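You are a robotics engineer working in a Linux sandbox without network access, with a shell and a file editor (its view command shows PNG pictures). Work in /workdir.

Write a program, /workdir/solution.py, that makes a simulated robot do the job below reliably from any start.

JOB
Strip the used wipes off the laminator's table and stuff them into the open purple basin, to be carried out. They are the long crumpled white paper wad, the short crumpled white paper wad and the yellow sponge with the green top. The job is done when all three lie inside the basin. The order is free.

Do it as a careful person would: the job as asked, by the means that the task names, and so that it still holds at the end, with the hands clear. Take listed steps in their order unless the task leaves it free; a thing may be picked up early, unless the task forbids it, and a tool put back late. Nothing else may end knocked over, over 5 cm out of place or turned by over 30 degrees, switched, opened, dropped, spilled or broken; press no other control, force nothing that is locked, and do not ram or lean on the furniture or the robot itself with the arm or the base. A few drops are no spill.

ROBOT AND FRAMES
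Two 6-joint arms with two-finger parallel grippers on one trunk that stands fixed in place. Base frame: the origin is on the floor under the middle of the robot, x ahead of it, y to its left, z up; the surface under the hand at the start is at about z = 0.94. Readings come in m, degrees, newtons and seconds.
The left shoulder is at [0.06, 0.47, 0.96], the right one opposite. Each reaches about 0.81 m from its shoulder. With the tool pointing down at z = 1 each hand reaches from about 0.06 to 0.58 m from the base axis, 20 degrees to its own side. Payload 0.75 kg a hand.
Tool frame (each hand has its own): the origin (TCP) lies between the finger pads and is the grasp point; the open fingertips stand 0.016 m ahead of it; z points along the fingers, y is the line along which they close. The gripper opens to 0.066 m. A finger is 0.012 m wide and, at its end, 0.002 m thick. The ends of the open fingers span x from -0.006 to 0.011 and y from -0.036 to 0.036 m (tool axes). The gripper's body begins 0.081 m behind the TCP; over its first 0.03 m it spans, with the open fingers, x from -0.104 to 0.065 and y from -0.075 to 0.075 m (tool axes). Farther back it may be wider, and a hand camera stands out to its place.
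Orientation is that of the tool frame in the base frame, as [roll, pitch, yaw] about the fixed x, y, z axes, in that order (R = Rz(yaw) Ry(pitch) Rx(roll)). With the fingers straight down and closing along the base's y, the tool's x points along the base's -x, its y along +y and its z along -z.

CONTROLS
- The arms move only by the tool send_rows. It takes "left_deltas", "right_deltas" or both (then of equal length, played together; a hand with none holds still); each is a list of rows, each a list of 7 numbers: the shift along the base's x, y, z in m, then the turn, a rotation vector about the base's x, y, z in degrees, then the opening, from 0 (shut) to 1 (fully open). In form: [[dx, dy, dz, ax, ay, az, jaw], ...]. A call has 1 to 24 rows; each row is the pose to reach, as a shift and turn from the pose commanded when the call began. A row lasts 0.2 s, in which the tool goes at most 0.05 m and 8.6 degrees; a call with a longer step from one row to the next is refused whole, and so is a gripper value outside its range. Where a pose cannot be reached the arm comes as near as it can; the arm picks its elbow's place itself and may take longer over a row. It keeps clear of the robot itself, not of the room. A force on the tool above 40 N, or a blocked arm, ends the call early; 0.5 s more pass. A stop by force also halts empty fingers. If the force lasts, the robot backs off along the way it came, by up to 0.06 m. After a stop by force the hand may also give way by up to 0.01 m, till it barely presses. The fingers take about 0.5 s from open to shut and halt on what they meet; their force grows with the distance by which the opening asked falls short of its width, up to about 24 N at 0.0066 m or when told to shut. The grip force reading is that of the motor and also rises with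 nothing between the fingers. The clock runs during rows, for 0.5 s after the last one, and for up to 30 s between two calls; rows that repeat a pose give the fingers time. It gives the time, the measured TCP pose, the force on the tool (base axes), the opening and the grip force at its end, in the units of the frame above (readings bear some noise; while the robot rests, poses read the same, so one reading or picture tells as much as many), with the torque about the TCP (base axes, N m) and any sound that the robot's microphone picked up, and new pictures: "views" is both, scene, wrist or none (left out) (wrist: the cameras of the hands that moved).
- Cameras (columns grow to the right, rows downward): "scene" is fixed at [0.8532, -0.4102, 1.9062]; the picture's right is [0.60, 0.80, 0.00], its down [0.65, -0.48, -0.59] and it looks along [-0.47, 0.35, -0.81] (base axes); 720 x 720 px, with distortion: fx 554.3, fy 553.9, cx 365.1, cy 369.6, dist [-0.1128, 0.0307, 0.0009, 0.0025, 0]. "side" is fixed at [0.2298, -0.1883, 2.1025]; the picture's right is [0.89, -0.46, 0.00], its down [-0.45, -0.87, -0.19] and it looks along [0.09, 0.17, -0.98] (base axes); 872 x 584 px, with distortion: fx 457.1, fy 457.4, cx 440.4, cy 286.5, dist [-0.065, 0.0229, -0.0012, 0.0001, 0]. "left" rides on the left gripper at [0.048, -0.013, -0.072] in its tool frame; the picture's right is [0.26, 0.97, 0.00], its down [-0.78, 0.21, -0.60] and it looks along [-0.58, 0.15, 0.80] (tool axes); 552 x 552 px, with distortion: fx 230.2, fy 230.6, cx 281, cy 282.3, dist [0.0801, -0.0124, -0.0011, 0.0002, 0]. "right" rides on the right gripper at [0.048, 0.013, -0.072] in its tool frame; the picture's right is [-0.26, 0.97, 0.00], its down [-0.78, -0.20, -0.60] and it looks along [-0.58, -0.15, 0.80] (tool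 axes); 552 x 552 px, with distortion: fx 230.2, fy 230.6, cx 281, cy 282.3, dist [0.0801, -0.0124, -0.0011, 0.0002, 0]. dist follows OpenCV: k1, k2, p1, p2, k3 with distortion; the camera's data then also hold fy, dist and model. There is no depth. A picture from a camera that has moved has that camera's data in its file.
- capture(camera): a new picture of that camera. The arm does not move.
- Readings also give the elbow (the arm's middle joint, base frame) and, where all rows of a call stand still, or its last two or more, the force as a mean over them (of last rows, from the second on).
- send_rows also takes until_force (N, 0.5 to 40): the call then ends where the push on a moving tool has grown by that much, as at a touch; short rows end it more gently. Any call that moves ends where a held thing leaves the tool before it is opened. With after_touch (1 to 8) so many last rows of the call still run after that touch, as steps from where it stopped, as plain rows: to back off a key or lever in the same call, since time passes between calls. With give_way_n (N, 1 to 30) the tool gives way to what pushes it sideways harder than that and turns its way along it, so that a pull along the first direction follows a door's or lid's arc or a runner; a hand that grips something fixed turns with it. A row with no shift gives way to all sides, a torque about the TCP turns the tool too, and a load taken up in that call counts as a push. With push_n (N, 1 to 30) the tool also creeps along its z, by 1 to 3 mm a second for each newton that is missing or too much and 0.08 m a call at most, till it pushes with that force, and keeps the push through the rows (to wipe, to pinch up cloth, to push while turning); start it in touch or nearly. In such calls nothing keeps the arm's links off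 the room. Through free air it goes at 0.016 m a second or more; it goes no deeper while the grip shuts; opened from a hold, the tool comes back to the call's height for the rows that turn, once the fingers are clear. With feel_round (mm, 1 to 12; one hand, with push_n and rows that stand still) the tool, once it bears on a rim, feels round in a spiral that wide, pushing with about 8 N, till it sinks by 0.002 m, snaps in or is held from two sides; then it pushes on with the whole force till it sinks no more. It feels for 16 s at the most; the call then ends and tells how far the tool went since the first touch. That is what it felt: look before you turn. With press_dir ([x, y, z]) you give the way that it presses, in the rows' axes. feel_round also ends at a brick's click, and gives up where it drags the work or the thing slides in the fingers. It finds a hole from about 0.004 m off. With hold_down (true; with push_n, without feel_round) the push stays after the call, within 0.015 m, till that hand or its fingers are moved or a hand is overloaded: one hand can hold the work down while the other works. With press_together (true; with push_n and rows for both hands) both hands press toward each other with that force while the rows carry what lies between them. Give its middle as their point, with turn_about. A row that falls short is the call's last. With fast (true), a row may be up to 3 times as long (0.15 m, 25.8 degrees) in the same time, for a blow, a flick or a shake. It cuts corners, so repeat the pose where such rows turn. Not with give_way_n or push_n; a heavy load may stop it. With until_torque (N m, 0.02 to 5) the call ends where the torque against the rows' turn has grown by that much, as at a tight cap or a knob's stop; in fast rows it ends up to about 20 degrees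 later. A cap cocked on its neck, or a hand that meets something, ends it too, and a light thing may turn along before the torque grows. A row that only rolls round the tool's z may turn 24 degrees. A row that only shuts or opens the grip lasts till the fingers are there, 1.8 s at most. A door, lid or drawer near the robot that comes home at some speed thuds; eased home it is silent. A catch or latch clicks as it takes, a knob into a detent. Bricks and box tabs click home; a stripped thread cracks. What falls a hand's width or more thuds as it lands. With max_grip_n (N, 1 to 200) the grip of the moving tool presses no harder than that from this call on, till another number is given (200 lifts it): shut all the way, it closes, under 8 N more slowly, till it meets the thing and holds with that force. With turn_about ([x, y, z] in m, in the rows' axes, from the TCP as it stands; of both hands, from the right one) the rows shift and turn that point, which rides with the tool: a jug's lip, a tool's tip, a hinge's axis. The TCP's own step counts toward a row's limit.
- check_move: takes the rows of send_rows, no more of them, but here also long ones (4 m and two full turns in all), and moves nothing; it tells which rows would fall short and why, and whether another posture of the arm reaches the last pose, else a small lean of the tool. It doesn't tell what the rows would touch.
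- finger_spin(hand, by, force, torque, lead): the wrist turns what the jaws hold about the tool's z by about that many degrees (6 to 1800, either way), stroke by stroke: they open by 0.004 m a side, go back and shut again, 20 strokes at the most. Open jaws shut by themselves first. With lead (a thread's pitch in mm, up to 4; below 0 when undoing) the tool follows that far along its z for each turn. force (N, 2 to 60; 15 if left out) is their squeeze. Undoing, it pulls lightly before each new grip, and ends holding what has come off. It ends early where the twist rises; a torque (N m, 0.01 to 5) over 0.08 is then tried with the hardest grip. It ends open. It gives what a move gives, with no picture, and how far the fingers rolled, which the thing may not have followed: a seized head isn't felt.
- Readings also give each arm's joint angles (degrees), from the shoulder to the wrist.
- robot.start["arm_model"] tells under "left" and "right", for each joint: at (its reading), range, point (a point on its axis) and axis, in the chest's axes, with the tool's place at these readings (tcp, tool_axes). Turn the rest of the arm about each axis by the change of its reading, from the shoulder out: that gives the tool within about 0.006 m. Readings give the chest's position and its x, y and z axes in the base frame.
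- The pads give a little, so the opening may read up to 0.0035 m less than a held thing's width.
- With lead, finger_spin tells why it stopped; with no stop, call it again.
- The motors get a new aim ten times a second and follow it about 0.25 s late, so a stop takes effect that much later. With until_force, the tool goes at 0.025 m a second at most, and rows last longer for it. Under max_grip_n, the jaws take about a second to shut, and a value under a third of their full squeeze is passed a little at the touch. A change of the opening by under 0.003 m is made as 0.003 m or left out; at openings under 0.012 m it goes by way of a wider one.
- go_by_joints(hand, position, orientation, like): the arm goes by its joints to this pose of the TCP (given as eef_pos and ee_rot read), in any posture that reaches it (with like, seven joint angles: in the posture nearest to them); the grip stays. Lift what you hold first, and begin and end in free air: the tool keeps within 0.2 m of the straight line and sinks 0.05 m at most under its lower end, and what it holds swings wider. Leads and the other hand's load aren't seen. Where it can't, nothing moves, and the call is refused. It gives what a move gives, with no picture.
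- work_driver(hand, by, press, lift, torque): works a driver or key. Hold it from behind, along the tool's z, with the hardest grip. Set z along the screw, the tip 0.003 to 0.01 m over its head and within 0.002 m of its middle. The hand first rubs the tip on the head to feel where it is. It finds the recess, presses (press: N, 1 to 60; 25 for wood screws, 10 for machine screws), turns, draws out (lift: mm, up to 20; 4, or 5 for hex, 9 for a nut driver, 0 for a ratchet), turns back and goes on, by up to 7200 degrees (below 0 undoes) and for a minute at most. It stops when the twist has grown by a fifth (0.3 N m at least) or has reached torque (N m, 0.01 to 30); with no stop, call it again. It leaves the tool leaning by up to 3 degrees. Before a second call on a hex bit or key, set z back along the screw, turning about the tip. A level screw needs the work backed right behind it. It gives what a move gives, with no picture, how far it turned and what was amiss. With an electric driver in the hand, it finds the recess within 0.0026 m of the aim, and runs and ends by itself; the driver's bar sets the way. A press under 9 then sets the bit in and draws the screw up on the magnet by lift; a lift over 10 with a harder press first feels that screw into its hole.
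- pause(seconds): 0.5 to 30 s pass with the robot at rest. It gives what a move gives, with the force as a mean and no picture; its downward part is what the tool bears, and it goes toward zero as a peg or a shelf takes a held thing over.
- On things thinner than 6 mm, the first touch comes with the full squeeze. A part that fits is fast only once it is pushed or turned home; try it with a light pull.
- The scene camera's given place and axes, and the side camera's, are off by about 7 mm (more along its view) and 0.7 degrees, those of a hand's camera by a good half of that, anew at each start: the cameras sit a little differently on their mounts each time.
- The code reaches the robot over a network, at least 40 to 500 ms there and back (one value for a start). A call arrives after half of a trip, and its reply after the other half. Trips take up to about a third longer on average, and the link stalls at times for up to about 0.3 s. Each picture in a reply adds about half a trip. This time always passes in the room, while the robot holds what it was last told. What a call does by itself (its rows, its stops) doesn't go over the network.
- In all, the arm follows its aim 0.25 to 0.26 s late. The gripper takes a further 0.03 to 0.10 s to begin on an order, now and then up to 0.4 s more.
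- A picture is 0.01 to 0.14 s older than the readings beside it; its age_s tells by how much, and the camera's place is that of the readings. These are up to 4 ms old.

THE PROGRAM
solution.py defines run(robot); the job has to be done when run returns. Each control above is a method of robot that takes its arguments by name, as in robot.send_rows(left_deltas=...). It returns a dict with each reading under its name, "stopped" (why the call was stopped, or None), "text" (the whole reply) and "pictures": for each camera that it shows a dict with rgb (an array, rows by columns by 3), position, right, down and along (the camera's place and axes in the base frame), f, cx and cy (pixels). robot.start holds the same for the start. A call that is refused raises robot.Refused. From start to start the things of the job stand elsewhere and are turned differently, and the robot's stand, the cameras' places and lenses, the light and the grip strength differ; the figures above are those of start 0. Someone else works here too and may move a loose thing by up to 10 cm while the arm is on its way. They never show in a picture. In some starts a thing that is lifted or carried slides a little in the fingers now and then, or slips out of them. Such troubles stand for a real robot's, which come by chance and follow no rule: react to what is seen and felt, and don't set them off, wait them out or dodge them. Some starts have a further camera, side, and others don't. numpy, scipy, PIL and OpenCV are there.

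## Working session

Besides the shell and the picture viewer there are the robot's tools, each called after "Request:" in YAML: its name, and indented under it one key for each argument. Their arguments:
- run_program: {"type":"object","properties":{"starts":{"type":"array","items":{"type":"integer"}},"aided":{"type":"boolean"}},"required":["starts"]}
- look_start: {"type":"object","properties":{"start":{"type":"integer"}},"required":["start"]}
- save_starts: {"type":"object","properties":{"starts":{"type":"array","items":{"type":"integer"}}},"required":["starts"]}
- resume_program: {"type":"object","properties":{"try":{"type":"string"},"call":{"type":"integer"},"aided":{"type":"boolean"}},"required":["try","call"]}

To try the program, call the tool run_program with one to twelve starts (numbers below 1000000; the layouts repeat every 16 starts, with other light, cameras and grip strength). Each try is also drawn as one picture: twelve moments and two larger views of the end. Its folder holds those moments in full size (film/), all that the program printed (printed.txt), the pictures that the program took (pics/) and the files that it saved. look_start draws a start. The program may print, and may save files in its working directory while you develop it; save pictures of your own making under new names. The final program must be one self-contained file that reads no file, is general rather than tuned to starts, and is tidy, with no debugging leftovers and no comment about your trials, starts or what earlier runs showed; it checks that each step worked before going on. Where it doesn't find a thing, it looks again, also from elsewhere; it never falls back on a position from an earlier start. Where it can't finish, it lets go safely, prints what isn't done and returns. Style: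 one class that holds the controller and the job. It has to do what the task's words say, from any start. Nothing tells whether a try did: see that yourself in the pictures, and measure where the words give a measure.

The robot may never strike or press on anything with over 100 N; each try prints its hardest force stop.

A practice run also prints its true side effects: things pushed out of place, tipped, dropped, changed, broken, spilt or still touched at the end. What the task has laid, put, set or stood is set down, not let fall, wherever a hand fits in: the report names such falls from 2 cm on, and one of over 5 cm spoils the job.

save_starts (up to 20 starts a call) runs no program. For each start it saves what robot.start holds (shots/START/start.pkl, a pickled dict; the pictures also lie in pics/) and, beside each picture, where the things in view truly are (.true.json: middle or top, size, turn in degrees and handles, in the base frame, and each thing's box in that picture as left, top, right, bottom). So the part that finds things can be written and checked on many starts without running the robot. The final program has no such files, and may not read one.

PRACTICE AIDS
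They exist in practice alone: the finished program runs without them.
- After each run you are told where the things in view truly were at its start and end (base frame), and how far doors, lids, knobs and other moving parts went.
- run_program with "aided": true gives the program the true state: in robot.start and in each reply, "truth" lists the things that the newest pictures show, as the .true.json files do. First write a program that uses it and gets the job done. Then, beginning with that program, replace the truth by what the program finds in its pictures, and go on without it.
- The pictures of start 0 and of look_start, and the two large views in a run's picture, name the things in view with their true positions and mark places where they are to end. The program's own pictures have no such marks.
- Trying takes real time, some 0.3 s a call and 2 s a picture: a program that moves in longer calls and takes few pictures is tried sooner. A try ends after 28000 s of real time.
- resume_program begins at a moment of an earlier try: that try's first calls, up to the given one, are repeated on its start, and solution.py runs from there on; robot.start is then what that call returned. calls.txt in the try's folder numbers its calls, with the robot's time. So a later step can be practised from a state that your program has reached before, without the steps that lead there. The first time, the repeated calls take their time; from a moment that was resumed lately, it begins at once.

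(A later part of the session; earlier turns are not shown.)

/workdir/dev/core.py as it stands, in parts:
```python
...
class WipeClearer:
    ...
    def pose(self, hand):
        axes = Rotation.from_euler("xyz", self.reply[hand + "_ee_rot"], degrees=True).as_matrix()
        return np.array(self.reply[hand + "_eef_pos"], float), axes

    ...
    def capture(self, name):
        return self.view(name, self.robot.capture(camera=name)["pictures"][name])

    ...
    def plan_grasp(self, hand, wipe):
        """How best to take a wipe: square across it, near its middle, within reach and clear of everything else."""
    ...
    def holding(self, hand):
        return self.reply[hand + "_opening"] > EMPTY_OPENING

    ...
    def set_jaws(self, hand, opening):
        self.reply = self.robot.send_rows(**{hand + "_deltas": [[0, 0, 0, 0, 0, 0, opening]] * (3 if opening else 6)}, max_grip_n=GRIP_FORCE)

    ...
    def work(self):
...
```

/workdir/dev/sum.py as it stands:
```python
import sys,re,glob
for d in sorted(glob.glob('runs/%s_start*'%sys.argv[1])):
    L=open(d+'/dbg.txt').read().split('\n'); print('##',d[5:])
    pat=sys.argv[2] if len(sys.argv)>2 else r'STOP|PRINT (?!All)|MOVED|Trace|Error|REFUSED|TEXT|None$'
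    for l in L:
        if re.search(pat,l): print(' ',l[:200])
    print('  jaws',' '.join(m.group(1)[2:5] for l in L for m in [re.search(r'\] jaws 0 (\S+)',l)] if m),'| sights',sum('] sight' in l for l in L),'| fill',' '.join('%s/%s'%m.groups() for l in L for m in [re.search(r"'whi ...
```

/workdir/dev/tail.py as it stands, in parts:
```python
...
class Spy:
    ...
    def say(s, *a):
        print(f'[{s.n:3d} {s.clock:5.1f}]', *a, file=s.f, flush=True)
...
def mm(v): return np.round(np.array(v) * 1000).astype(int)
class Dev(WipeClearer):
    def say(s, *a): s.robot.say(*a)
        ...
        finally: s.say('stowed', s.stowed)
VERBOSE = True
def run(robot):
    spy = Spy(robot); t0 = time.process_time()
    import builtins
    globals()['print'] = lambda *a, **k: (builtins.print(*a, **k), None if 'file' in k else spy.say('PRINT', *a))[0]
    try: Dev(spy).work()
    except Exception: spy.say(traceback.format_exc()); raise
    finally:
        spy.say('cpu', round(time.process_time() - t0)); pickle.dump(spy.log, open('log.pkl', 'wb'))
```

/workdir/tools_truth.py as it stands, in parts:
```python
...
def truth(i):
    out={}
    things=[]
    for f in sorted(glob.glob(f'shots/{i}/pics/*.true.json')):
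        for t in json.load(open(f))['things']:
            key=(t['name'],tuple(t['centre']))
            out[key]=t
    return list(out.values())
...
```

Request:
run_program:
  starts: [2,6,7,8,10,11]
  aided: true

```text
start 2: the program ran to its end; ended at 147 s after 99 calls; force stops 0; side effects: none; picture: runs/010_start2/film.png
truly, at the start (base frame, m): crumpled paper wad middle [0.44, 0.267, 0.961], turned 122.0 degrees; purple plastic basin middle [0.437, 0.001, 1.003], turned 1.0 degrees; crumpled paper wad middle [0.651, 0.33, 0.962], turned -179.0 degrees; sponge middle [0.303, -0.348, 0.956]; paper slip middle [0.359, 0.638, 0.94], its own corners [[0.354, 0.658, 0.94], [0.354, 0.618, 0.94], [0.365, 0.618, 0.94], [0.365, 0.658, 0.94]], 100% lying open; black foam pad middle [0.625, -0.49, 0.951]; emergency stop middle [0.382, 0.799, 0.969], slid to 0.0 (shut 0.0, open 0.007); flattened black plastic bag middle [0.622, -0.3, 0.943], its own corners [[0.507, -0.217, 0.94], [0.537, -0.41, 0.948], [0.738, -0.383, 0.94], [0.708, -0.19, 0.948]], 97% lying open; printed sheet middle [0.678, 0.687, 1.161], its own corners [[0.425, 0.88, 1.162], [0.412, 0.511, 1.161], [0.931, 0.493, 1.161], [0.944, 0.862, 1.162]], 100% lying open; printed sheet middle [0.68, 0.69, 1.161], its own corners [[0.429, 0.887, 1.161], [0.412, 0.517, 1.16], [0.931, 0.494, 1.16], [0.948, 0.864, 1.161]], 100% lying open; printed sheet middle [0.676, 0.698, 1.162], its own corners [[0.421, 0.89, 1.163], [0.411, 0.52, 1.162], [0.931, 0.506, 1.162], [0.941, 0.876, 1.163]], 100% lying open; printed sheet middle [0.68, 0.692, 1.162], its own corners [[0.421, 0.879, 1.163], [0.419, 0.509, 1.162], [0.939, 0.506, 1.162], [0.941, 0.876, 1.163]], 100% lying open; printed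 sheet middle [0.677, 0.698, 1.161], its own corners [[0.421, 0.889, 1.161], [0.413, 0.519, 1.16], [0.933, 0.508, 1.16], [0.941, 0.878, 1.161]], 100% lying open; stack of printed sheets middle [0.678, 0.698, 1.144], turned -91.0 degrees; printed sheet middle [0.686, 0.695, 1.162], its own corners [[0.436, 0.894, 1.162], [0.417, 0.524, 1.161], [0.936, 0.497, 1.161], [0.955, 0.867, 1.162]], 100% lying open; printed sheet middle [0.684, 0.701, 1.161], its own corners [[0.425, 0.886, 1.162], [0.423, 0.516, 1.161], [0.943, 0.515, 1.161], [0.945, 0.885, 1.162]], 100% lying open
truly, at the end (base frame, m): crumpled paper wad middle [0.498, 0.032, 0.965], turned 151.0 degrees; purple plastic basin middle [0.437, 0.001, 1.003], turned 1.0 degrees; crumpled paper wad middle [0.433, 0.01, 0.966], turned 132.0 degrees; sponge middle [0.424, -0.045, 0.982]; paper slip middle [0.359, 0.638, 0.94], its own corners [[0.354, 0.658, 0.94], [0.354, 0.618, 0.94], [0.365, 0.618, 0.94], [0.365, 0.658, 0.94]], 100% lying open; black foam pad middle [0.625, -0.49, 0.951]; emergency stop middle [0.382, 0.799, 0.969], slid to 0.0 (shut 0.0, open 0.007); flattened black plastic bag middle [0.622, -0.3, 0.943], its own corners [[0.507, -0.217, 0.94], [0.537, -0.41, 0.948], [0.738, -0.383, 0.94], [0.708, -0.19, 0.948]], 97% lying open; printed sheet middle [0.678, 0.687, 1.161], its own corners [[0.425, 0.88, 1.162], [0.412, 0.511, 1.161], [0.931, 0.493, 1.161], [0.944, 0.862, 1.162]], 100% lying open; printed sheet middle [0.676, 0.698, 1.162], its own corners [[0.421, 0.89, 1.163], [0.411, 0.52, 1.162], [0.931, 0.506, 1.162], [0.941, 0.876, 1.163]], 100% lying open; printed sheet middle [0.68, 0.692, 1.162], its own corners [[0.421, 0.879, 1.163], [0.419, 0.509, 1.162], [0.939, 0.506, 1.162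], [0.941, 0.876, 1.163]], 100% lying open; stack of printed sheets middle [0.678, 0.698, 1.144], turned -91.0 degrees
truly, parts that move: emergency stop slides from 0 (shut) to 7 (open) mm: 0 at the start, 0 to 0 on the way, 0 at the end; conveyor belt slides from -3 (shut) to 3 (open) mm: 0 at the start, 0 to 0 on the way, -0 at the end
All three wipes lie in the basin.

start 6: the program ran to its end; ended at 156 s after 95 calls; force stops 0; side effects: none; picture: runs/010_start6/film.png
truly, at the start (base frame, m): crumpled paper wad middle [0.441, 0.213, 0.961], turned -175.0 degrees; purple plastic basin middle [0.485, -0.053, 1.003], turned -90.0 degrees; crumpled paper wad middle [0.627, 0.263, 0.962], turned 98.0 degrees; sponge middle [0.403, -0.43, 0.956]; paper slip middle [0.359, 0.588, 0.94], its own corners [[0.354, 0.608, 0.94], [0.354, 0.568, 0.94], [0.365, 0.568, 0.94], [0.365, 0.608, 0.94]], 100% lying open; emergency stop middle [0.382, 0.749, 0.969], slid to 0.0 (shut 0.0, open 0.007); red stop button middle [0.443, 0.759, 0.955], slid to -0.0 (shut 0.0, open 0.005); black foam pad middle [0.625, -0.54, 0.951]; flattened black plastic bag middle [0.622, -0.35, 0.943], its own corners [[0.507, -0.267, 0.94], [0.537, -0.46, 0.948], [0.738, -0.433, 0.94], [0.708, -0.24, 0.948]], 97% lying open; speed knob middle [0.386, 0.816, 0.95], turned to 0.0 degrees (shut -135.0, open 135.0); printed sheet middle [0.678, 0.637, 1.161], its own corners [[0.425, 0.83, 1.162], [0.412, 0.461, 1.161], [0.931, 0.443, 1.161], [0.944, 0.812, 1.162]], 100% lying open; printed sheet middle [0.676, 0.648, 1.162], its own corners [[0.421, 0.84, 1.163], [0.411, 0.47, 1.162], [0.931, 0.456, 1.162], [0.941, 0.826, 1.163]], 100% lying open; printed sheet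 middle [0.68, 0.64, 1.161], its own corners [[0.429, 0.837, 1.161], [0.412, 0.467, 1.16], [0.931, 0.444, 1.16], [0.948, 0.814, 1.161]], 100% lying open; printed sheet middle [0.677, 0.648, 1.161], its own corners [[0.421, 0.839, 1.161], [0.413, 0.469, 1.16], [0.933, 0.458, 1.16], [0.941, 0.828, 1.161]], 100% lying open; printed sheet middle [0.68, 0.642, 1.162], its own corners [[0.421, 0.829, 1.163], [0.419, 0.459, 1.162], [0.939, 0.456, 1.162], [0.941, 0.826, 1.163]], 100% lying open; stack of printed sheets middle [0.678, 0.648, 1.144], turned -91.0 degrees
truly, at the end (base frame, m): crumpled paper wad middle [0.452, -0.114, 0.965], turned 119.0 degrees; purple plastic basin middle [0.485, -0.053, 1.003], turned -90.0 degrees; crumpled paper wad middle [0.502, -0.052, 0.966], turned 111.0 degrees; sponge middle [0.408, -0.022, 0.977]; paper slip middle [0.359, 0.588, 0.94], its own corners [[0.354, 0.608, 0.94], [0.354, 0.568, 0.94], [0.365, 0.568, 0.94], [0.365, 0.608, 0.94]], 100% lying open; red stop button middle [0.443, 0.759, 0.955], slid to -0.0 (shut 0.0, open 0.005); black foam pad middle [0.625, -0.54, 0.951]; flattened black plastic bag middle [0.622, -0.35, 0.943], its own corners [[0.507, -0.267, 0.94], [0.537, -0.46, 0.948], [0.738, -0.433, 0.94], [0.708, -0.24, 0.948]], 97% lying open; printed sheet middle [0.678, 0.637, 1.161], its own corners [[0.425, 0.83, 1.162], [0.412, 0.461, 1.161], [0.931, 0.443, 1.161], [0.944, 0.812, 1.162]], 100% lying open; printed sheet middle [0.676, 0.648, 1.162], its own corners [[0.421, 0.84, 1.163], [0.411, 0.47, 1.162], [0.931, 0.456, 1.162], [0.941, 0.826, 1.163]], 100% lying open; printed sheet middle [0.68, 0.642, 1.162], its own corners [[0.421, 0.829, 1.163], [0.419, 0.459, 1.162], [0.939, 0.456, 1.162],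 [0.941, 0.826, 1.163]], 100% lying open; stack of printed sheets middle [0.678, 0.648, 1.144], turned -91.0 degrees; printed sheet middle [0.686, 0.645, 1.162], its own corners [[0.436, 0.844, 1.162], [0.417, 0.474, 1.161], [0.936, 0.447, 1.161], [0.955, 0.817, 1.162]], 100% lying open; waste paper pad middle [0.649, 0.608, 0.942], turned -91.0 degrees; waste paper pad middle [0.672, 0.606, 0.966], turned -91.0 degrees
truly, parts that move: emergency stop slides from 0 (shut) to 7 (open) mm: 0 at the start, 0 to 0 on the way, 0 at the end; red stop button slides from 0 (shut) to 5 (open) mm: -0 at the start, -0 to -0 on the way, -0 at the end; speed knob turns from -135 (shut) to 135 (open) degrees: 0 at the start, 0 to 0 on the way, 0 at the end; conveyor belt slides from -3 (shut) to 3 (open) mm: -0 at the start, -0 to -0 on the way, 0 at the end; green start button slides from 0 (shut) to 5 (open) mm: -0 at the start, -0 to -0 on the way, -0 at the end
All three wipes lie in the basin.

start 7: the program ran to its end; ended at 147 s after 99 calls; force stops 0; side effects: none; picture: runs/010_start7/film.png
truly, at the start (base frame, m): crumpled paper wad middle [0.385, 0.331, 0.961], turned 146.0 degrees; purple plastic basin middle [0.483, 0.02, 1.003], turned -3.0 degrees; crumpled paper wad middle [0.66, 0.253, 0.962], turned -4.0 degrees; sponge middle [0.431, -0.385, 0.956]; paper slip middle [0.359, 0.638, 0.94], its own corners [[0.354, 0.658, 0.94], [0.354, 0.618, 0.94], [0.365, 0.618, 0.94], [0.365, 0.658, 0.94]], 100% lying open; black foam pad middle [0.625, -0.49, 0.951]; emergency stop middle [0.382, 0.799, 0.969], slid to 0.0 (shut 0.0, open 0.007); red stop button middle [0.443, 0.809, 0.955], slid to -0.0 (shut 0.0, open 0.005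); flattened black plastic bag middle [0.622, -0.3, 0.943], its own corners [[0.507, -0.217, 0.94], [0.537, -0.41, 0.948], [0.738, -0.383, 0.94], [0.708, -0.19, 0.948]], 97% lying open; printed sheet middle [0.678, 0.687, 1.161], its own corners [[0.425, 0.88, 1.162], [0.412, 0.511, 1.161], [0.931, 0.493, 1.161], [0.944, 0.862, 1.162]], 100% lying open; printed sheet middle [0.68, 0.69, 1.161], its own corners [[0.429, 0.887, 1.161], [0.412, 0.517, 1.16], [0.931, 0.494, 1.16], [0.948, 0.864, 1.161]], 100% lying open; printed sheet middle [0.676, 0.698, 1.162], its own corners [[0.421, 0.89, 1.163], [0.411, 0.52, 1.162], [0.931, 0.506, 1.162], [0.941, 0.876, 1.163]], 100% lying open; printed sheet middle [0.68, 0.692, 1.162], its own corners [[0.421, 0.879, 1.163], [0.419, 0.509, 1.162], [0.939, 0.506, 1.162], [0.941, 0.876, 1.163]], 100% lying open; printed sheet middle [0.677, 0.698, 1.161], its own corners [[0.421, 0.889, 1.161], [0.413, 0.519, 1.16], [0.933, 0.508, 1.16], [0.941, 0.878, 1.161]], 100% lying open; stack of printed sheets middle [0.678, 0.698, 1.144], turned -91.0 degrees; printed sheet middle [0.686, 0.695, 1.162], its own corners [[0.436, 0.894, 1.162], [0.417, 0.524, 1.161], [0.936, 0.497, 1.161], [0.955, 0.867, 1.162]], 100% lying open
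truly, at the end (base frame, m): crumpled paper wad middle [0.514, 0.055, 0.977], turned 138.0 degrees; purple plastic basin middle [0.483, 0.02, 1.003], turned -3.0 degrees; crumpled paper wad middle [0.478, 0.023, 0.966], turned -44.0 degrees; sponge middle [0.447, 0.003, 0.988]; paper slip middle [0.359, 0.638, 0.94], its own corners [[0.354, 0.658, 0.94], [0.354, 0.618, 0.94], [0.365, 0.618, 0.94], [0.365, 0.658, 0.94]], 100% lying open; emergency stop middle [0.382, 0.799, 0.969], slid to 0.0 (shut 0.0, open 0.007); black foam pad middle [0.625, -0.49, 0.951]; red stop button middle [0.443, 0.809, 0.955], slid to -0.0 (shut 0.0, open 0.005); flattened black plastic bag middle [0.622, -0.3, 0.943], its own corners [[0.507, -0.217, 0.94], [0.537, -0.41, 0.948], [0.738, -0.383, 0.94], [0.708, -0.19, 0.948]], 97% lying open; printed sheet middle [0.678, 0.687, 1.161], its own corners [[0.425, 0.88, 1.162], [0.412, 0.511, 1.161], [0.931, 0.493, 1.161], [0.944, 0.862, 1.162]], 100% lying open; printed sheet middle [0.676, 0.698, 1.162], its own corners [[0.421, 0.89, 1.163], [0.411, 0.52, 1.162], [0.931, 0.506, 1.162], [0.941, 0.876, 1.163]], 100% lying open; printed sheet middle [0.68, 0.692, 1.162], its own corners [[0.421, 0.879, 1.163], [0.419, 0.509, 1.162], [0.939, 0.506, 1.162], [0.941, 0.876, 1.163]], 100% lying open; stack of printed sheets middle [0.678, 0.698, 1.144], turned -91.0 degrees
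truly, parts that move: emergency stop slides from 0 (shut) to 7 (open) mm: 0 at the start, 0 to 0 on the way, 0 at the end; red stop button slides from 0 (shut) to 5 (open) mm: -0 at the start, -0 to -0 on the way, -0 at the end; conveyor belt slides from -3 (shut) to 3 (open) mm: -0 at the start, -0 to -0 on the way, -0 at the end
All three wipes lie in the basin.

start 8: the program ran to its end; ended at 192 s after 101 calls; force stops 0; side effects: none; picture: runs/010_start8/film.png
truly, at the start (base frame, m): crumpled paper wad middle [0.359, 0.393, 0.961], turned -48.0 degrees; purple plastic basin middle [0.554, 0.034, 1.003], turned -173.0 degrees; crumpled paper wad middle [0.606, 0.356, 0.962], turned 5.0 degrees; sponge middle [0.343, -0.339, 0.956]; paper slip middle [0.359, 0.688, 0.94], its own corners [[0.354, 0.708, 0.94], [0.354, 0.668, 0.94], [0.365, 0.668, 0.94], [0.365, 0.708, 0.94]], 100% lying open; black foam pad middle [0.625, -0.44, 0.951]; emergency stop middle [0.382, 0.849, 0.969], slid to 0.0 (shut 0.0, open 0.007); flattened black plastic bag middle [0.622, -0.25, 0.943], its own corners [[0.507, -0.167, 0.94], [0.537, -0.36, 0.948], [0.738, -0.333, 0.94], [0.708, -0.14, 0.948]], 97% lying open
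truly, at the end (base frame, m): crumpled paper wad middle [0.537, -0.034, 0.965], turned -30.0 degrees; purple plastic basin middle [0.554, 0.034, 1.003], turned -173.0 degrees; crumpled paper wad middle [0.581, 0.037, 0.966], turned -68.0 degrees; sponge middle [0.6, 0.089, 0.983]; black foam pad middle [0.625, -0.44, 0.951]; emergency stop middle [0.382, 0.849, 0.969], slid to 0.0 (shut 0.0, open 0.007)
truly, parts that move: emergency stop slides from 0 (shut) to 7 (open) mm: 0 at the start, 0 to 0 on the way, 0 at the end; conveyor belt slides from -3 (shut) to 3 (open) mm: -0 at the start, -0 to -0 on the way, 0 at the end
All three wipes lie in the basin.

start 10: the program ran to its end; ended at 144 s after 95 calls; force stops 0; side effects: none; picture: runs/010_start10/film.png
truly, at the start (base frame, m): crumpled paper wad middle [0.412, 0.368, 0.961], turned 98.0 degrees; purple plastic basin middle [0.521, -0.008, 1.003], turned 2.0 degrees; crumpled paper wad middle [0.693, 0.297, 0.962], turned 160.0 degrees; sponge middle [0.4, -0.362, 0.956]; paper slip middle [0.409, 0.638, 0.94], its own corners [[0.404, 0.658, 0.94], [0.404, 0.618, 0.94], [0.415, 0.618, 0.94], [0.415, 0.658, 0.94]], 100% lying open; emergency stop middle [0.432, 0.799, 0.969], slid to 0.0 (shut 0.0, open 0.007); black foam pad middle [0.675, -0.49, 0.951]
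truly, at the end (base frame, m): crumpled paper wad middle [0.582, 0.03, 0.965], turned 139.0 degrees; purple plastic basin middle [0.521, -0.008, 1.003], turned 2.0 degrees; crumpled paper wad middle [0.509, -0.039, 0.966], turned 160.0 degrees; sponge middle [0.479, 0.015, 0.977]; paper slip middle [0.409, 0.638, 0.94], its own corners [[0.404, 0.658, 0.94], [0.404, 0.618, 0.94], [0.415, 0.618, 0.94], [0.415, 0.658, 0.94]], 100% lying open; emergency stop middle [0.432, 0.799, 0.969], slid to 0.0 (shut 0.0, open 0.007); black foam pad middle [0.675, -0.49, 0.951]
truly, parts that move: emergency stop slides from 0 (shut) to 7 (open) mm: 0 at the start, 0 to 0 on the way, 0 at the end; conveyor belt slides from -3 (shut) to 3 (open) mm: -0 at the start, -0 to -0 on the way, -0 at the end
All three wipes lie in the basin.

start 11: the program ran to its end; ended at 193 s after 101 calls; force stops 0; side effects: none; picture: runs/010_start11/film.png
truly, at the start (base frame, m): crumpled paper wad middle [0.446, 0.352, 0.961], turned -124.0 degrees; purple plastic basin middle [0.485, 0.047, 1.003], turned -90.0 degrees; crumpled paper wad middle [0.694, 0.455, 0.962], turned 4.0 degrees; sponge middle [0.442, -0.311, 0.956]; paper slip middle [0.359, 0.688, 0.94], its own corners [[0.354, 0.708, 0.94], [0.354, 0.668, 0.94], [0.365, 0.668, 0.94], [0.365, 0.708, 0.94]], 100% lying open; black foam pad middle [0.625, -0.44, 0.951]; emergency stop middle [0.382, 0.849, 0.969], slid to 0.0 (shut 0.0, open 0.007); flattened black plastic bag middle [0.622, -0.25, 0.943], its own corners [[0.507, -0.167, 0.94], [0.537, -0.36, 0.948], [0.738, -0.333, 0.94], [0.708, -0.14, 0.948]], 97% lying open
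truly, at the end (base frame, m): crumpled paper wad middle [0.544, 0.081, 0.965], turned 153.0 degrees; purple plastic basin middle [0.485, 0.047, 1.003], turned -90.0 degrees; crumpled paper wad middle [0.475, 0.042, 0.966], turned -45.0 degrees; sponge middle [0.498, 0.03, 1.002]; paper slip middle [0.359, 0.688, 0.94], its own corners [[0.354, 0.708, 0.94], [0.354, 0.668, 0.94], [0.365, 0.668, 0.94], [0.365, 0.708, 0.94]], 100% lying open; black foam pad middle [0.625, -0.44, 0.951]; emergency stop middle [0.382, 0.849, 0.969], slid to 0.0 (shut 0.0, open 0.007); flattened black plastic bag middle [0.622, -0.25, 0.943], its own corners [[0.507, -0.167, 0.94], [0.537, -0.36, 0.948], [0.738, -0.333, 0.94], [0.708, -0.14, 0.948]], 97% lying open
truly, parts that move: emergency stop slides from 0 (shut) to 7 (open) mm: 0 at the start, 0 to 0 on the way, 0 at the end; conveyor belt slides from -3 (shut) to 3 (open) mm: 0 at the start, 0 to 0 on the way, 0 at the end
All three wipes lie in the basin.
```

```bash
cd /workdir && python3 dev/sum.py 010; grep -h "cpu" runs/010*/dbg.txt; grep -E "\] (gate|release|before jaws|after jaws)" runs/010_start8/dbg.txt | cut -c1-220
```

```text
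## 010_start10
  [ 91 134.8] STOP stopped in row 1 (right hand): the held thing left the tool; the commanded pose is now the measured one [-1.3, 1.1, -3.5] [10.8, 10.5, 7.9]
  jaws 040 0 048 0 028 000 | sights 9 | fill 0/0 99/0 170/0 182/0 187/49
## 010_start11
  jaws 039 0 045 0 028 0 | sights 11 | fill 0/0 91/0 151/0 172/0 114/77
## 010_start2
  jaws 036 0 047 0 027 0 | sights 11 | fill 0/0 87/0 152/0 166/0 114/92
## 010_start6
  jaws 037 0 044 0 028 0 | sights 9 | fill 0/0 99/0 156/0 179/0 199/36
## 010_start7
  jaws 037 0 047 0 029 0 | sights 11 | fill 0/0 86/0 140/0 179/0 105/102
## 010_start8
  jaws 04 0 048 0 028 0 | sights 12 | fill 0/0 96/0 157/0 181/0 204/41
[ 95 143.9] cpu 14
[101 192.9] cpu 15
[ 99 147.0] cpu 14
[ 95 155.8] cpu 14
[ 99 147.1] cpu 14
[101 191.4] cpu 15
[ 19  29.3] before jaws long wad true [0.606, 0.356, 0.962] yaw 5.0 tilt 0 [0.94, 0.985] in tool [-23   0   7] model  basin [0.554, 0.034] -173.0
[ 21  32.7] after jaws long wad true [0.607, 0.358, 0.962] yaw 4.0 tilt 1 [0.94, 0.985] in tool [-24   1   7] model  basin [0.554, 0.034] -173.0
[ 27  41.6] gate long wad true [0.459, 0.117, 1.172] yaw -45.0 tilt 12 [1.127, 1.216] in tool [-23  -2   3] model [-16  -2   4] basin [0.554, 0.034] -173.0
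[ 27  41.6] release o 0.0369 low 17 mid 30 hand 33 load 13
[ 29  48.6] before jaws long wad true [0.572, 0.036, 0.996] yaw -70.0 tilt 27 [0.946, 1.047] in tool [-20   1   5] model  basin [0.554, 0.034] -173.0
[ 31  51.2] after jaws long wad true [0.585, 0.038, 0.966] yaw -71.0 tilt 0 [0.944, 0.989] in tool [-8  0 35] model  basin [0.554, 0.034] -173.0
[ 48  83.3] before jaws short wad true [0.361, 0.395, 0.961] yaw -47.0 tilt 0 [0.94, 0.982] in tool [-13  -1   7] model  basin [0.554, 0.034] -173.0
[ 50  86.1] after jaws short wad true [0.362, 0.396, 0.961] yaw -46.0 tilt 1 [0.939, 0.982] in tool [-13   1   6] model  basin [0.554, 0.034] -173.0
[ 56  95.0] gate short wad true [0.454, 0.125, 1.151] yaw -43.0 tilt 12 [1.117, 1.185] in tool [-9 -1 10] model [-5  1  3] basin [0.554, 0.034] -173.0
[ 56  95.0] release o 0.0418 low 28 mid 53 hand 29 load 27
[ 58 101.9] before jaws short wad true [0.529, -0.03, 1.009] yaw -59.0 tilt 32 [0.955, 1.062] in tool [-14   4   5] model  basin [0.554, 0.034] -173.0
[ 60 104.5] after jaws short wad true [0.537, -0.034, 0.965] yaw -29.0 tilt 0 [0.944, 0.986] in tool [14 20 36] model  basin [0.554, 0.034] -173.0
[ 83 150.5] before jaws sponge true [0.343, -0.339, 0.956] yaw -178.7269699799433 tilt None None in tool [-6  1 13] model  basin [0.554, 0.034] -173.0
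[ 85 155.1] after jaws sponge true [0.344, -0.34, 0.957] yaw -177.87890360333856 tilt None None in tool [-6  1 12] model  basin [0.554, 0.034] -173.0
[ 91 163.9] gate sponge true [0.433, -0.095, 1.141] yaw -127.00252652819617 tilt None None in tool [-5  2 17] model [-3  0 12] basin [0.554, 0.034] -173.0
[ 91 163.9] release o 0.0242 low 67 mid 93 hand 34 load 74
[ 93 170.5] before jaws sponge true [0.594, 0.042, 1.041] yaw -129.34051815983747 tilt None None in tool [-4  2 16] model  basin [0.554, 0.034] -173.0
[ 95 172.7] after jaws sponge true [0.6, 0.089, 0.984] yaw -169.0661832142442 tilt None None in tool [31 38 71] model  basin [0.554, 0.034] -173.0
```

View /workdir/runs/010_start11/film.png

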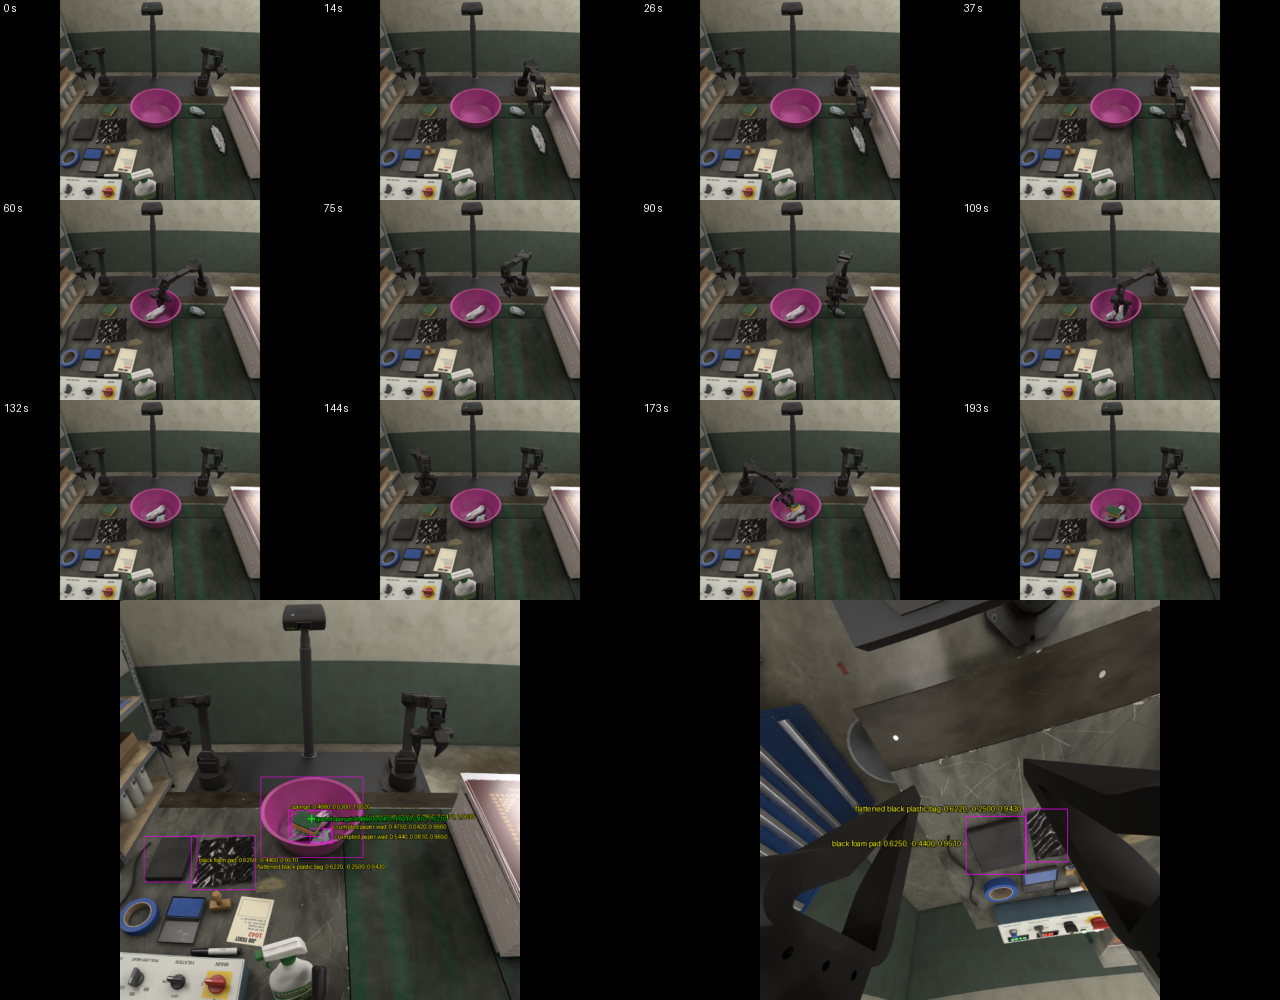

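```bash
cd /workdir && grep -A14 "gate sponge" runs/010_start10/dbg.txt | cut -c1-220; sed -n 86,96p runs/010_start10/calls.txt | cut -c1-200
```

```text
[ 85 123.2] gate sponge true [0.425, -0.109, 1.142] yaw -127.93327028359893 tilt None None in tool [-3 -2 18] model [-3 -1 12] basin [0.521, -0.008] 2.0
[ 85 123.2] release o 0.0244 low 66 mid 76 hand 30 load 65
[ 86 128.0]   move right [ 0.499 -0.035  1.041] off [1 1 1] [ 0.1 -0.1  0.3 -0.1 -0.8  0.5] el 40 F 9
[ 87 128.0] before jaws sponge true [0.507, -0.026, 1.026] yaw -131.74277805933306 tilt None None in tool [-2  1 20] model  basin [0.521, -0.008] 2.0
[ 88 129.4] jaws 1 0.066 0.1
[ 89 129.4] after jaws sponge true [0.511, -0.018, 1.002] yaw -124.89070150750484 tilt None None in tool [ 3  2 43] model  basin [0.521, -0.008] 2.0
[ 90 131.4]   move right [ 0.488 -0.049  1.059] off [ 0 -2 -8] [-0.   0.6 -0.  -0.3  0.7  0.2] el 41 F 30
[ 91 134.8] STOP stopped in row 1 (right hand): the held thing left the tool; the commanded pose is now the measured one [-1.3, 1.1, -3.5] [10.8, 10.5, 7.9]
[ 91 134.8] jaws 0 0.0004 4.8
[ 92 136.4] jaws 1 0.0656 0.1
[ 94 139.2]   move right [ 0.416 -0.113  1.149] off [  1   4 -12] [ 0.3  1.   0.6 -0.1 -0.4  0. ] el 42 F 25
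[ 94 139.2] basin right [ 0.518 -0.016  0.94 ] lean [-4.3 -2.3] w 1.50 err [-3 -8  0]
[ 94 139.2] filled {'white': 187, 'green': 49} 72
[ 94 139.2] stowed {'short wad', 'long wad', 'sponge'}
[ 95 143.9]   move right [ 0.297 -0.469  1.162] off [-3  1  4] [ 0.1 -0.7 -0.2  0.2  0.3 -0.1] el 50 F 16
86 128.0 s send_rows
87 128.0 s capture
88 129.4 s send_rows
89 129.6 s capture
90 131.4 s send_rows
91 134.8 s send_rows
92 136.4 s send_rows
93 139.2 s send_rows
94 139.3 s capture
95 143.9 s send_rows
```

```bash
cd /workdir && python3 - <<'E'
s=open('dev/tail.py').read()
s=s.replace('''VERBOSE = True
''','''class Drill(Dev):
    """rehearsal of the recovery: no side camera, wrong first estimates, a drop on the way"""
    def __init__(s, robot):
        super().__init__(robot)
        s.rng = np.random.default_rng(int(abs(sum(robot.start['pictures']['scene']['position'])) * 1e6))
        if 'noside' in DRILL: s.fixed = ['scene']
        s.dropped = set(); s.shifted = set(); s.routes = 0
    def pick(s, h, w):
        if 'shift' in DRILL and w.name not in s.shifted:
            s.shifted.add(w.name); a = s.rng.uniform(0, 6.28); d = s.rng.uniform(.05, .1) * np.array([np.cos(a), np.sin(a), 0])
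            old = w.centre; w.centre = old + d
            if not np.isfinite(s.plan_grasp(h, w)[1]): w.centre = old - d
            if not np.isfinite(s.plan_grasp(h, w)[1]): w.centre = old
            s.say('DRILL shift', mm(w.centre - old))
        super().pick(h, w); s.routes = 0; s.drop_at = s.rng.choice([0, 0, 0, 1])
    def follow(s, h, path, pace=0.028, look=False):
        if 'drop' in DRILL and s.arms[h].load is not None and len(path) == 60 and s.name not in s.dropped:
            s.routes += 1
            if s.routes > s.drop_at:
                s.dropped.add(s.name); k = int(s.rng.uniform(10, 60) if s.drop_at == 0 else s.rng.uniform(3, 25))
                super().follow(h, path[:k], pace)
                WipeClearer.set_jaws(s, h, 1); WipeClearer.set_jaws(s, h, 0)
                s.robot.capture(camera='side'); s.say('DRILL drop', s.name, 'from', s.pose(h)[0], 'to', {a: b for a, b in s.robot.truth[s.name].items() if a in ('centre', 'yaw', 'tilt', 'n')}, 'basin', s.robot.truth['basin']['centre'])
                if not s.holding(h):
                    s.arms[h].load = None; raise RuntimeError('it slipped out of the fingers')
                path = path[k:]
        return super().follow(h, path, pace, look)
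DRILL = "@DRILL@"
VERBOSE = True
''').replace('try: Dev(spy).work()','try: Drill(spy).work()')
open('dev/tail.py','w').write(s)
E
cat > mk.sh <<'E'
#!/bin/sh
cd /workdir && (cat dev/core.py; sed "s/@DRILL@/$1/" dev/tail.py) > solution.py && python3 -c "import solution" && rm -rf __pycache__
E
sed -i 's/STOP|PRINT (?!All)|MOVED/STOP|DRILL|PRINT (?!All)|MOVED/' dev/sum.py
./mk.sh "noside drop" && grep -n "^DRILL" solution.py
```

```text
976:DRILL = "noside drop"
```

Request:
run_program:
  starts: [24,26,21,28]
  aided: true

```text
start 24: the program ran to its end; ended at 203 s after 129 calls; force stops 0; side effects: none; picture: runs/011_start24/film.png
truly, at the start (base frame, m): crumpled paper wad middle [0.359, 0.393, 0.961], turned -48.0 degrees; purple plastic basin middle [0.554, 0.034, 1.003], turned -173.0 degrees; crumpled paper wad middle [0.606, 0.356, 0.962], turned 5.0 degrees; sponge middle [0.343, -0.339, 0.956]; paper slip middle [0.359, 0.688, 0.94], its own corners [[0.354, 0.708, 0.94], [0.354, 0.668, 0.94], [0.365, 0.668, 0.94], [0.365, 0.708, 0.94]], 100% lying open; black foam pad middle [0.625, -0.44, 0.951]; emergency stop middle [0.382, 0.849, 0.969], slid to 0.0 (shut 0.0, open 0.007); flattened black plastic bag middle [0.622, -0.25, 0.943], its own corners [[0.507, -0.167, 0.94], [0.537, -0.36, 0.948], [0.738, -0.333, 0.94], [0.708, -0.14, 0.948]], 97% lying open
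truly, at the end (base frame, m): crumpled paper wad middle [0.484, 0.049, 0.965], turned 40.0 degrees; purple plastic basin middle [0.554, 0.034, 1.003], turned -173.0 degrees; crumpled paper wad middle [0.564, 0.007, 0.966], turned 5.0 degrees; sponge middle [0.512, -0.063, 0.996]; paper slip middle [0.359, 0.688, 0.94], its own corners [[0.354, 0.708, 0.94], [0.354, 0.668, 0.94], [0.365, 0.668, 0.94], [0.365, 0.708, 0.94]], 100% lying open; black foam pad middle [0.625, -0.44, 0.951]
truly, parts that move: emergency stop slides from 0 (shut) to 7 (open) mm: 0 at the start, 0 to 0 on the way, 0 at the end; conveyor belt slides from -3 (shut) to 3 (open) mm: -0 at the start, -0 to -0 on the way, 0 at the end
Moving the long wad broke off: it slipped out of the fingers
Moving the short wad broke off: it slipped out of the fingers
Moving the sponge broke off: it slipped out of the fingers
All three wipes lie in the basin.

start 26: the program ran to its end; ended at 168 s after 108 calls; force stops 0; side effects: none; picture: runs/011_start26/film.png
truly, at the start (base frame, m): crumpled paper wad middle [0.412, 0.368, 0.961], turned 98.0 degrees; purple plastic basin middle [0.521, -0.008, 1.003], turned 2.0 degrees; crumpled paper wad middle [0.693, 0.297, 0.962], turned 160.0 degrees; sponge middle [0.4, -0.362, 0.956]; paper slip middle [0.409, 0.638, 0.94], its own corners [[0.404, 0.658, 0.94], [0.404, 0.618, 0.94], [0.415, 0.618, 0.94], [0.415, 0.658, 0.94]], 100% lying open; emergency stop middle [0.432, 0.799, 0.969], slid to 0.0 (shut 0.0, open 0.007); black foam pad middle [0.675, -0.49, 0.951]
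truly, at the end (base frame, m): crumpled paper wad middle [0.475, -0.025, 0.976], turned 52.0 degrees; purple plastic basin middle [0.521, -0.008, 1.003], turned 2.0 degrees; crumpled paper wad middle [0.552, 0.001, 0.966], turned 115.0 degrees; sponge middle [0.529, -0.062, 0.98]; paper slip middle [0.409, 0.638, 0.94], its own corners [[0.404, 0.658, 0.94], [0.404, 0.618, 0.94], [0.415, 0.618, 0.94], [0.415, 0.658, 0.94]], 100% lying open; black foam pad middle [0.675, -0.49, 0.951]
truly, parts that move: emergency stop slides from 0 (shut) to 7 (open) mm: 0 at the start, 0 to 0 on the way, 0 at the end; conveyor belt slides from -3 (shut) to 3 (open) mm: 0 at the start, 0 to 0 on the way, 0 at the end
Moving the long wad broke off: it slipped out of the fingers
Moving the short wad broke off: it slipped out of the fingers
Moving the sponge broke off: it slipped out of the fingers
All three wipes lie in the basin.

start 21: the program ran to its end; ended at 367 s after 251 calls; force stops 0; side effects: none; picture: runs/011_start21/film.png
truly, at the start (base frame, m): crumpled paper wad middle [0.38, 0.183, 0.961], turned 9.0 degrees; purple plastic basin middle [0.535, -0.053, 1.003], turned -90.0 degrees; crumpled paper wad middle [0.75, 0.33, 0.962], turned -164.0 degrees; sponge middle [0.477, -0.399, 0.956]; paper slip middle [0.409, 0.588, 0.94], its own corners [[0.404, 0.608, 0.94], [0.404, 0.568, 0.94], [0.415, 0.568, 0.94], [0.415, 0.608, 0.94]], 100% lying open; black foam pad middle [0.675, -0.54, 0.951]; flattened black plastic bag middle [0.672, -0.35, 0.943], its own corners [[0.557, -0.267, 0.94], [0.587, -0.46, 0.948], [0.788, -0.433, 0.94], [0.758, -0.24, 0.948]], 97% lying open; green start button middle [0.493, 0.816, 0.955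], slid to -0.0 (shut 0.0, open 0.005)
truly, at the end (base frame, m): crumpled paper wad middle [0.589, -0.077, 0.965], turned 126.0 degrees; purple plastic basin middle [0.535, -0.053, 1.003], turned -90.0 degrees; crumpled paper wad middle [0.52, -0.074, 0.966], turned 132.0 degrees; sponge middle [0.376, -0.26, 0.987]; paper slip middle [0.409, 0.588, 0.94], its own corners [[0.404, 0.608, 0.94], [0.404, 0.568, 0.94], [0.415, 0.568, 0.94], [0.415, 0.608, 0.94]], 100% lying open; black foam pad middle [0.675, -0.54, 0.951]; flattened black plastic bag middle [0.672, -0.35, 0.943], its own corners [[0.557, -0.267, 0.94], [0.587, -0.46, 0.948], [0.788, -0.433, 0.94], [0.758, -0.24, 0.948]], 97% lying open
truly, parts that move: green start button slides from 0 (shut) to 5 (open) mm: -0 at the start, -0 to -0 on the way, -0 at the end; conveyor belt slides from -3 (shut) to 3 (open) mm: 0 at the start, 0 to 0 on the way, 0 at the end; emergency stop slides from 0 (shut) to 7 (open) mm: 0 at the start, 0 to 0 on the way, 0 at the end
Moving the long wad broke off: it slipped out of the fingers
Moving the short wad broke off: it slipped out of the fingers
Moving the sponge broke off: it slipped out of the fingers
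Moving the sponge broke off: it isn't under the hand
Moving the sponge broke off: it doesn't stay in place
Moving the sponge broke off: it doesn't stay in place
Moving the sponge broke off: it doesn't stay in place
Moving the sponge broke off: it doesn't stay in place
Not done, not seen in the basin: sponge

start 28: the program ran to its end; ended at 253 s after 165 calls; force stops 0; side effects: none; picture: runs/011_start28/film.png
truly, at the start (base frame, m): crumpled paper wad middle [0.307, 0.21, 0.961], turned 31.0 degrees; purple plastic basin middle [0.485, -0.053, 1.003], turned -90.0 degrees; crumpled paper wad middle [0.565, 0.255, 0.962], turned 54.0 degrees; sponge middle [0.437, -0.46, 0.956]; paper slip middle [0.359, 0.588, 0.94], its own corners [[0.354, 0.608, 0.94], [0.354, 0.568, 0.94], [0.365, 0.568, 0.94], [0.365, 0.608, 0.94]], 100% lying open; emergency stop middle [0.382, 0.749, 0.969], slid to 0.0 (shut 0.0, open 0.007); black foam pad middle [0.625, -0.54, 0.951]; flattened black plastic bag middle [0.622, -0.35, 0.943], its own corners [[0.507, -0.267, 0.94], [0.537, -0.46, 0.948], [0.738, -0.433, 0.94], [0.708, -0.24, 0.948]], 97% lying open; speed knob middle [0.386, 0.816, 0.95], turned to 0.0 degrees (shut -135.0, open 135.0); printed sheet middle [0.678, 0.637, 1.161], its own corners [[0.425, 0.83, 1.162], [0.412, 0.461, 1.161], [0.931, 0.443, 1.161], [0.944, 0.812, 1.162]], 100% lying open; printed sheet middle [0.676, 0.648, 1.162], its own corners [[0.421, 0.84, 1.163], [0.411, 0.47, 1.162], [0.931, 0.456, 1.162], [0.941, 0.826, 1.163]], 100% lying open; printed sheet middle [0.68, 0.64, 1.161], its own corners [[0.429, 0.837, 1.161], [0.412, 0.467, 1.16], [0.931, 0.444, 1.16], [0.948, 0.814, 1.161]], 100% lying open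; printed sheet middle [0.677, 0.648, 1.161], its own corners [[0.421, 0.839, 1.161], [0.413, 0.469, 1.16], [0.933, 0.458, 1.16], [0.941, 0.828, 1.161]], 100% lying open; printed sheet middle [0.68, 0.642, 1.162], its own corners [[0.421, 0.829, 1.163], [0.419, 0.459, 1.162], [0.939, 0.456, 1.162], [0.941, 0.826, 1.163]], 100% lying open; stack of printed sheets middle [0.678, 0.648, 1.144], turned -91.0 degrees; printed sheet middle [0.686, 0.645, 1.162], its own corners [[0.436, 0.844, 1.162], [0.417, 0.474, 1.161], [0.936, 0.447, 1.161], [0.955, 0.817, 1.162]], 100% lying open
truly, at the end (base frame, m): crumpled paper wad middle [0.549, -0.034, 0.965], turned -40.0 degrees; purple plastic basin middle [0.485, -0.053, 1.003], turned -90.0 degrees; crumpled paper wad middle [0.475, -0.062, 0.966], turned -32.0 degrees; sponge middle [0.446, -0.089, 0.986]; paper slip middle [0.359, 0.588, 0.94], its own corners [[0.354, 0.608, 0.94], [0.354, 0.568, 0.94], [0.365, 0.568, 0.94], [0.365, 0.608, 0.94]], 100% lying open; emergency stop middle [0.382, 0.749, 0.969], slid to 0.0 (shut 0.0, open 0.007); black foam pad middle [0.625, -0.54, 0.951]; flattened black plastic bag middle [0.617, -0.36, 0.943], its own corners [[0.508, -0.27, 0.943], [0.522, -0.461, 0.946], [0.725, -0.452, 0.941], [0.712, -0.256, 0.947]], 97% lying open; speed knob middle [0.386, 0.816, 0.95], turned to 0.0 degrees (shut -135.0, open 135.0); printed sheet middle [0.678, 0.637, 1.161], its own corners [[0.425, 0.83, 1.162], [0.412, 0.461, 1.161], [0.931, 0.443, 1.161], [0.944, 0.812, 1.162]], 100% lying open; printed sheet middle [0.676, 0.648, 1.162], its own corners [[0.421, 0.84, 1.163], [0.411, 0.47, 1.162], [0.931, 0.456, 1.162], [0.941, 0.826, 1.163]], 100% lying open; printed sheet middle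 [0.68, 0.642, 1.162], its own corners [[0.421, 0.829, 1.163], [0.419, 0.459, 1.162], [0.939, 0.456, 1.162], [0.941, 0.826, 1.163]], 100% lying open; stack of printed sheets middle [0.678, 0.648, 1.144], turned -91.0 degrees; printed sheet middle [0.686, 0.645, 1.162], its own corners [[0.436, 0.844, 1.162], [0.417, 0.474, 1.161], [0.936, 0.447, 1.161], [0.955, 0.817, 1.162]], 100% lying open; printed sheet middle [0.684, 0.651, 1.161], its own corners [[0.425, 0.836, 1.162], [0.423, 0.466, 1.161], [0.943, 0.465, 1.161], [0.945, 0.835, 1.162]], 100% lying open; waste paper pad middle [0.649, 0.608, 0.942], turned -91.0 degrees
truly, parts that move: emergency stop slides from 0 (shut) to 7 (open) mm: 0 at the start, 0 to 0 on the way, 0 at the end; speed knob turns from -135 (shut) to 135 (open) degrees: 0 at the start, 0 to 0 on the way, 0 at the end; green start button slides from 0 (shut) to 5 (open) mm: -0 at the start, -0 to -0 on the way, -0 at the end
Moving the long wad broke off: it slipped out of the fingers
Moving the short wad broke off: it slipped out of the fingers
Moving the sponge broke off: it slipped out of the fingers
All three wipes lie in the basin.
```

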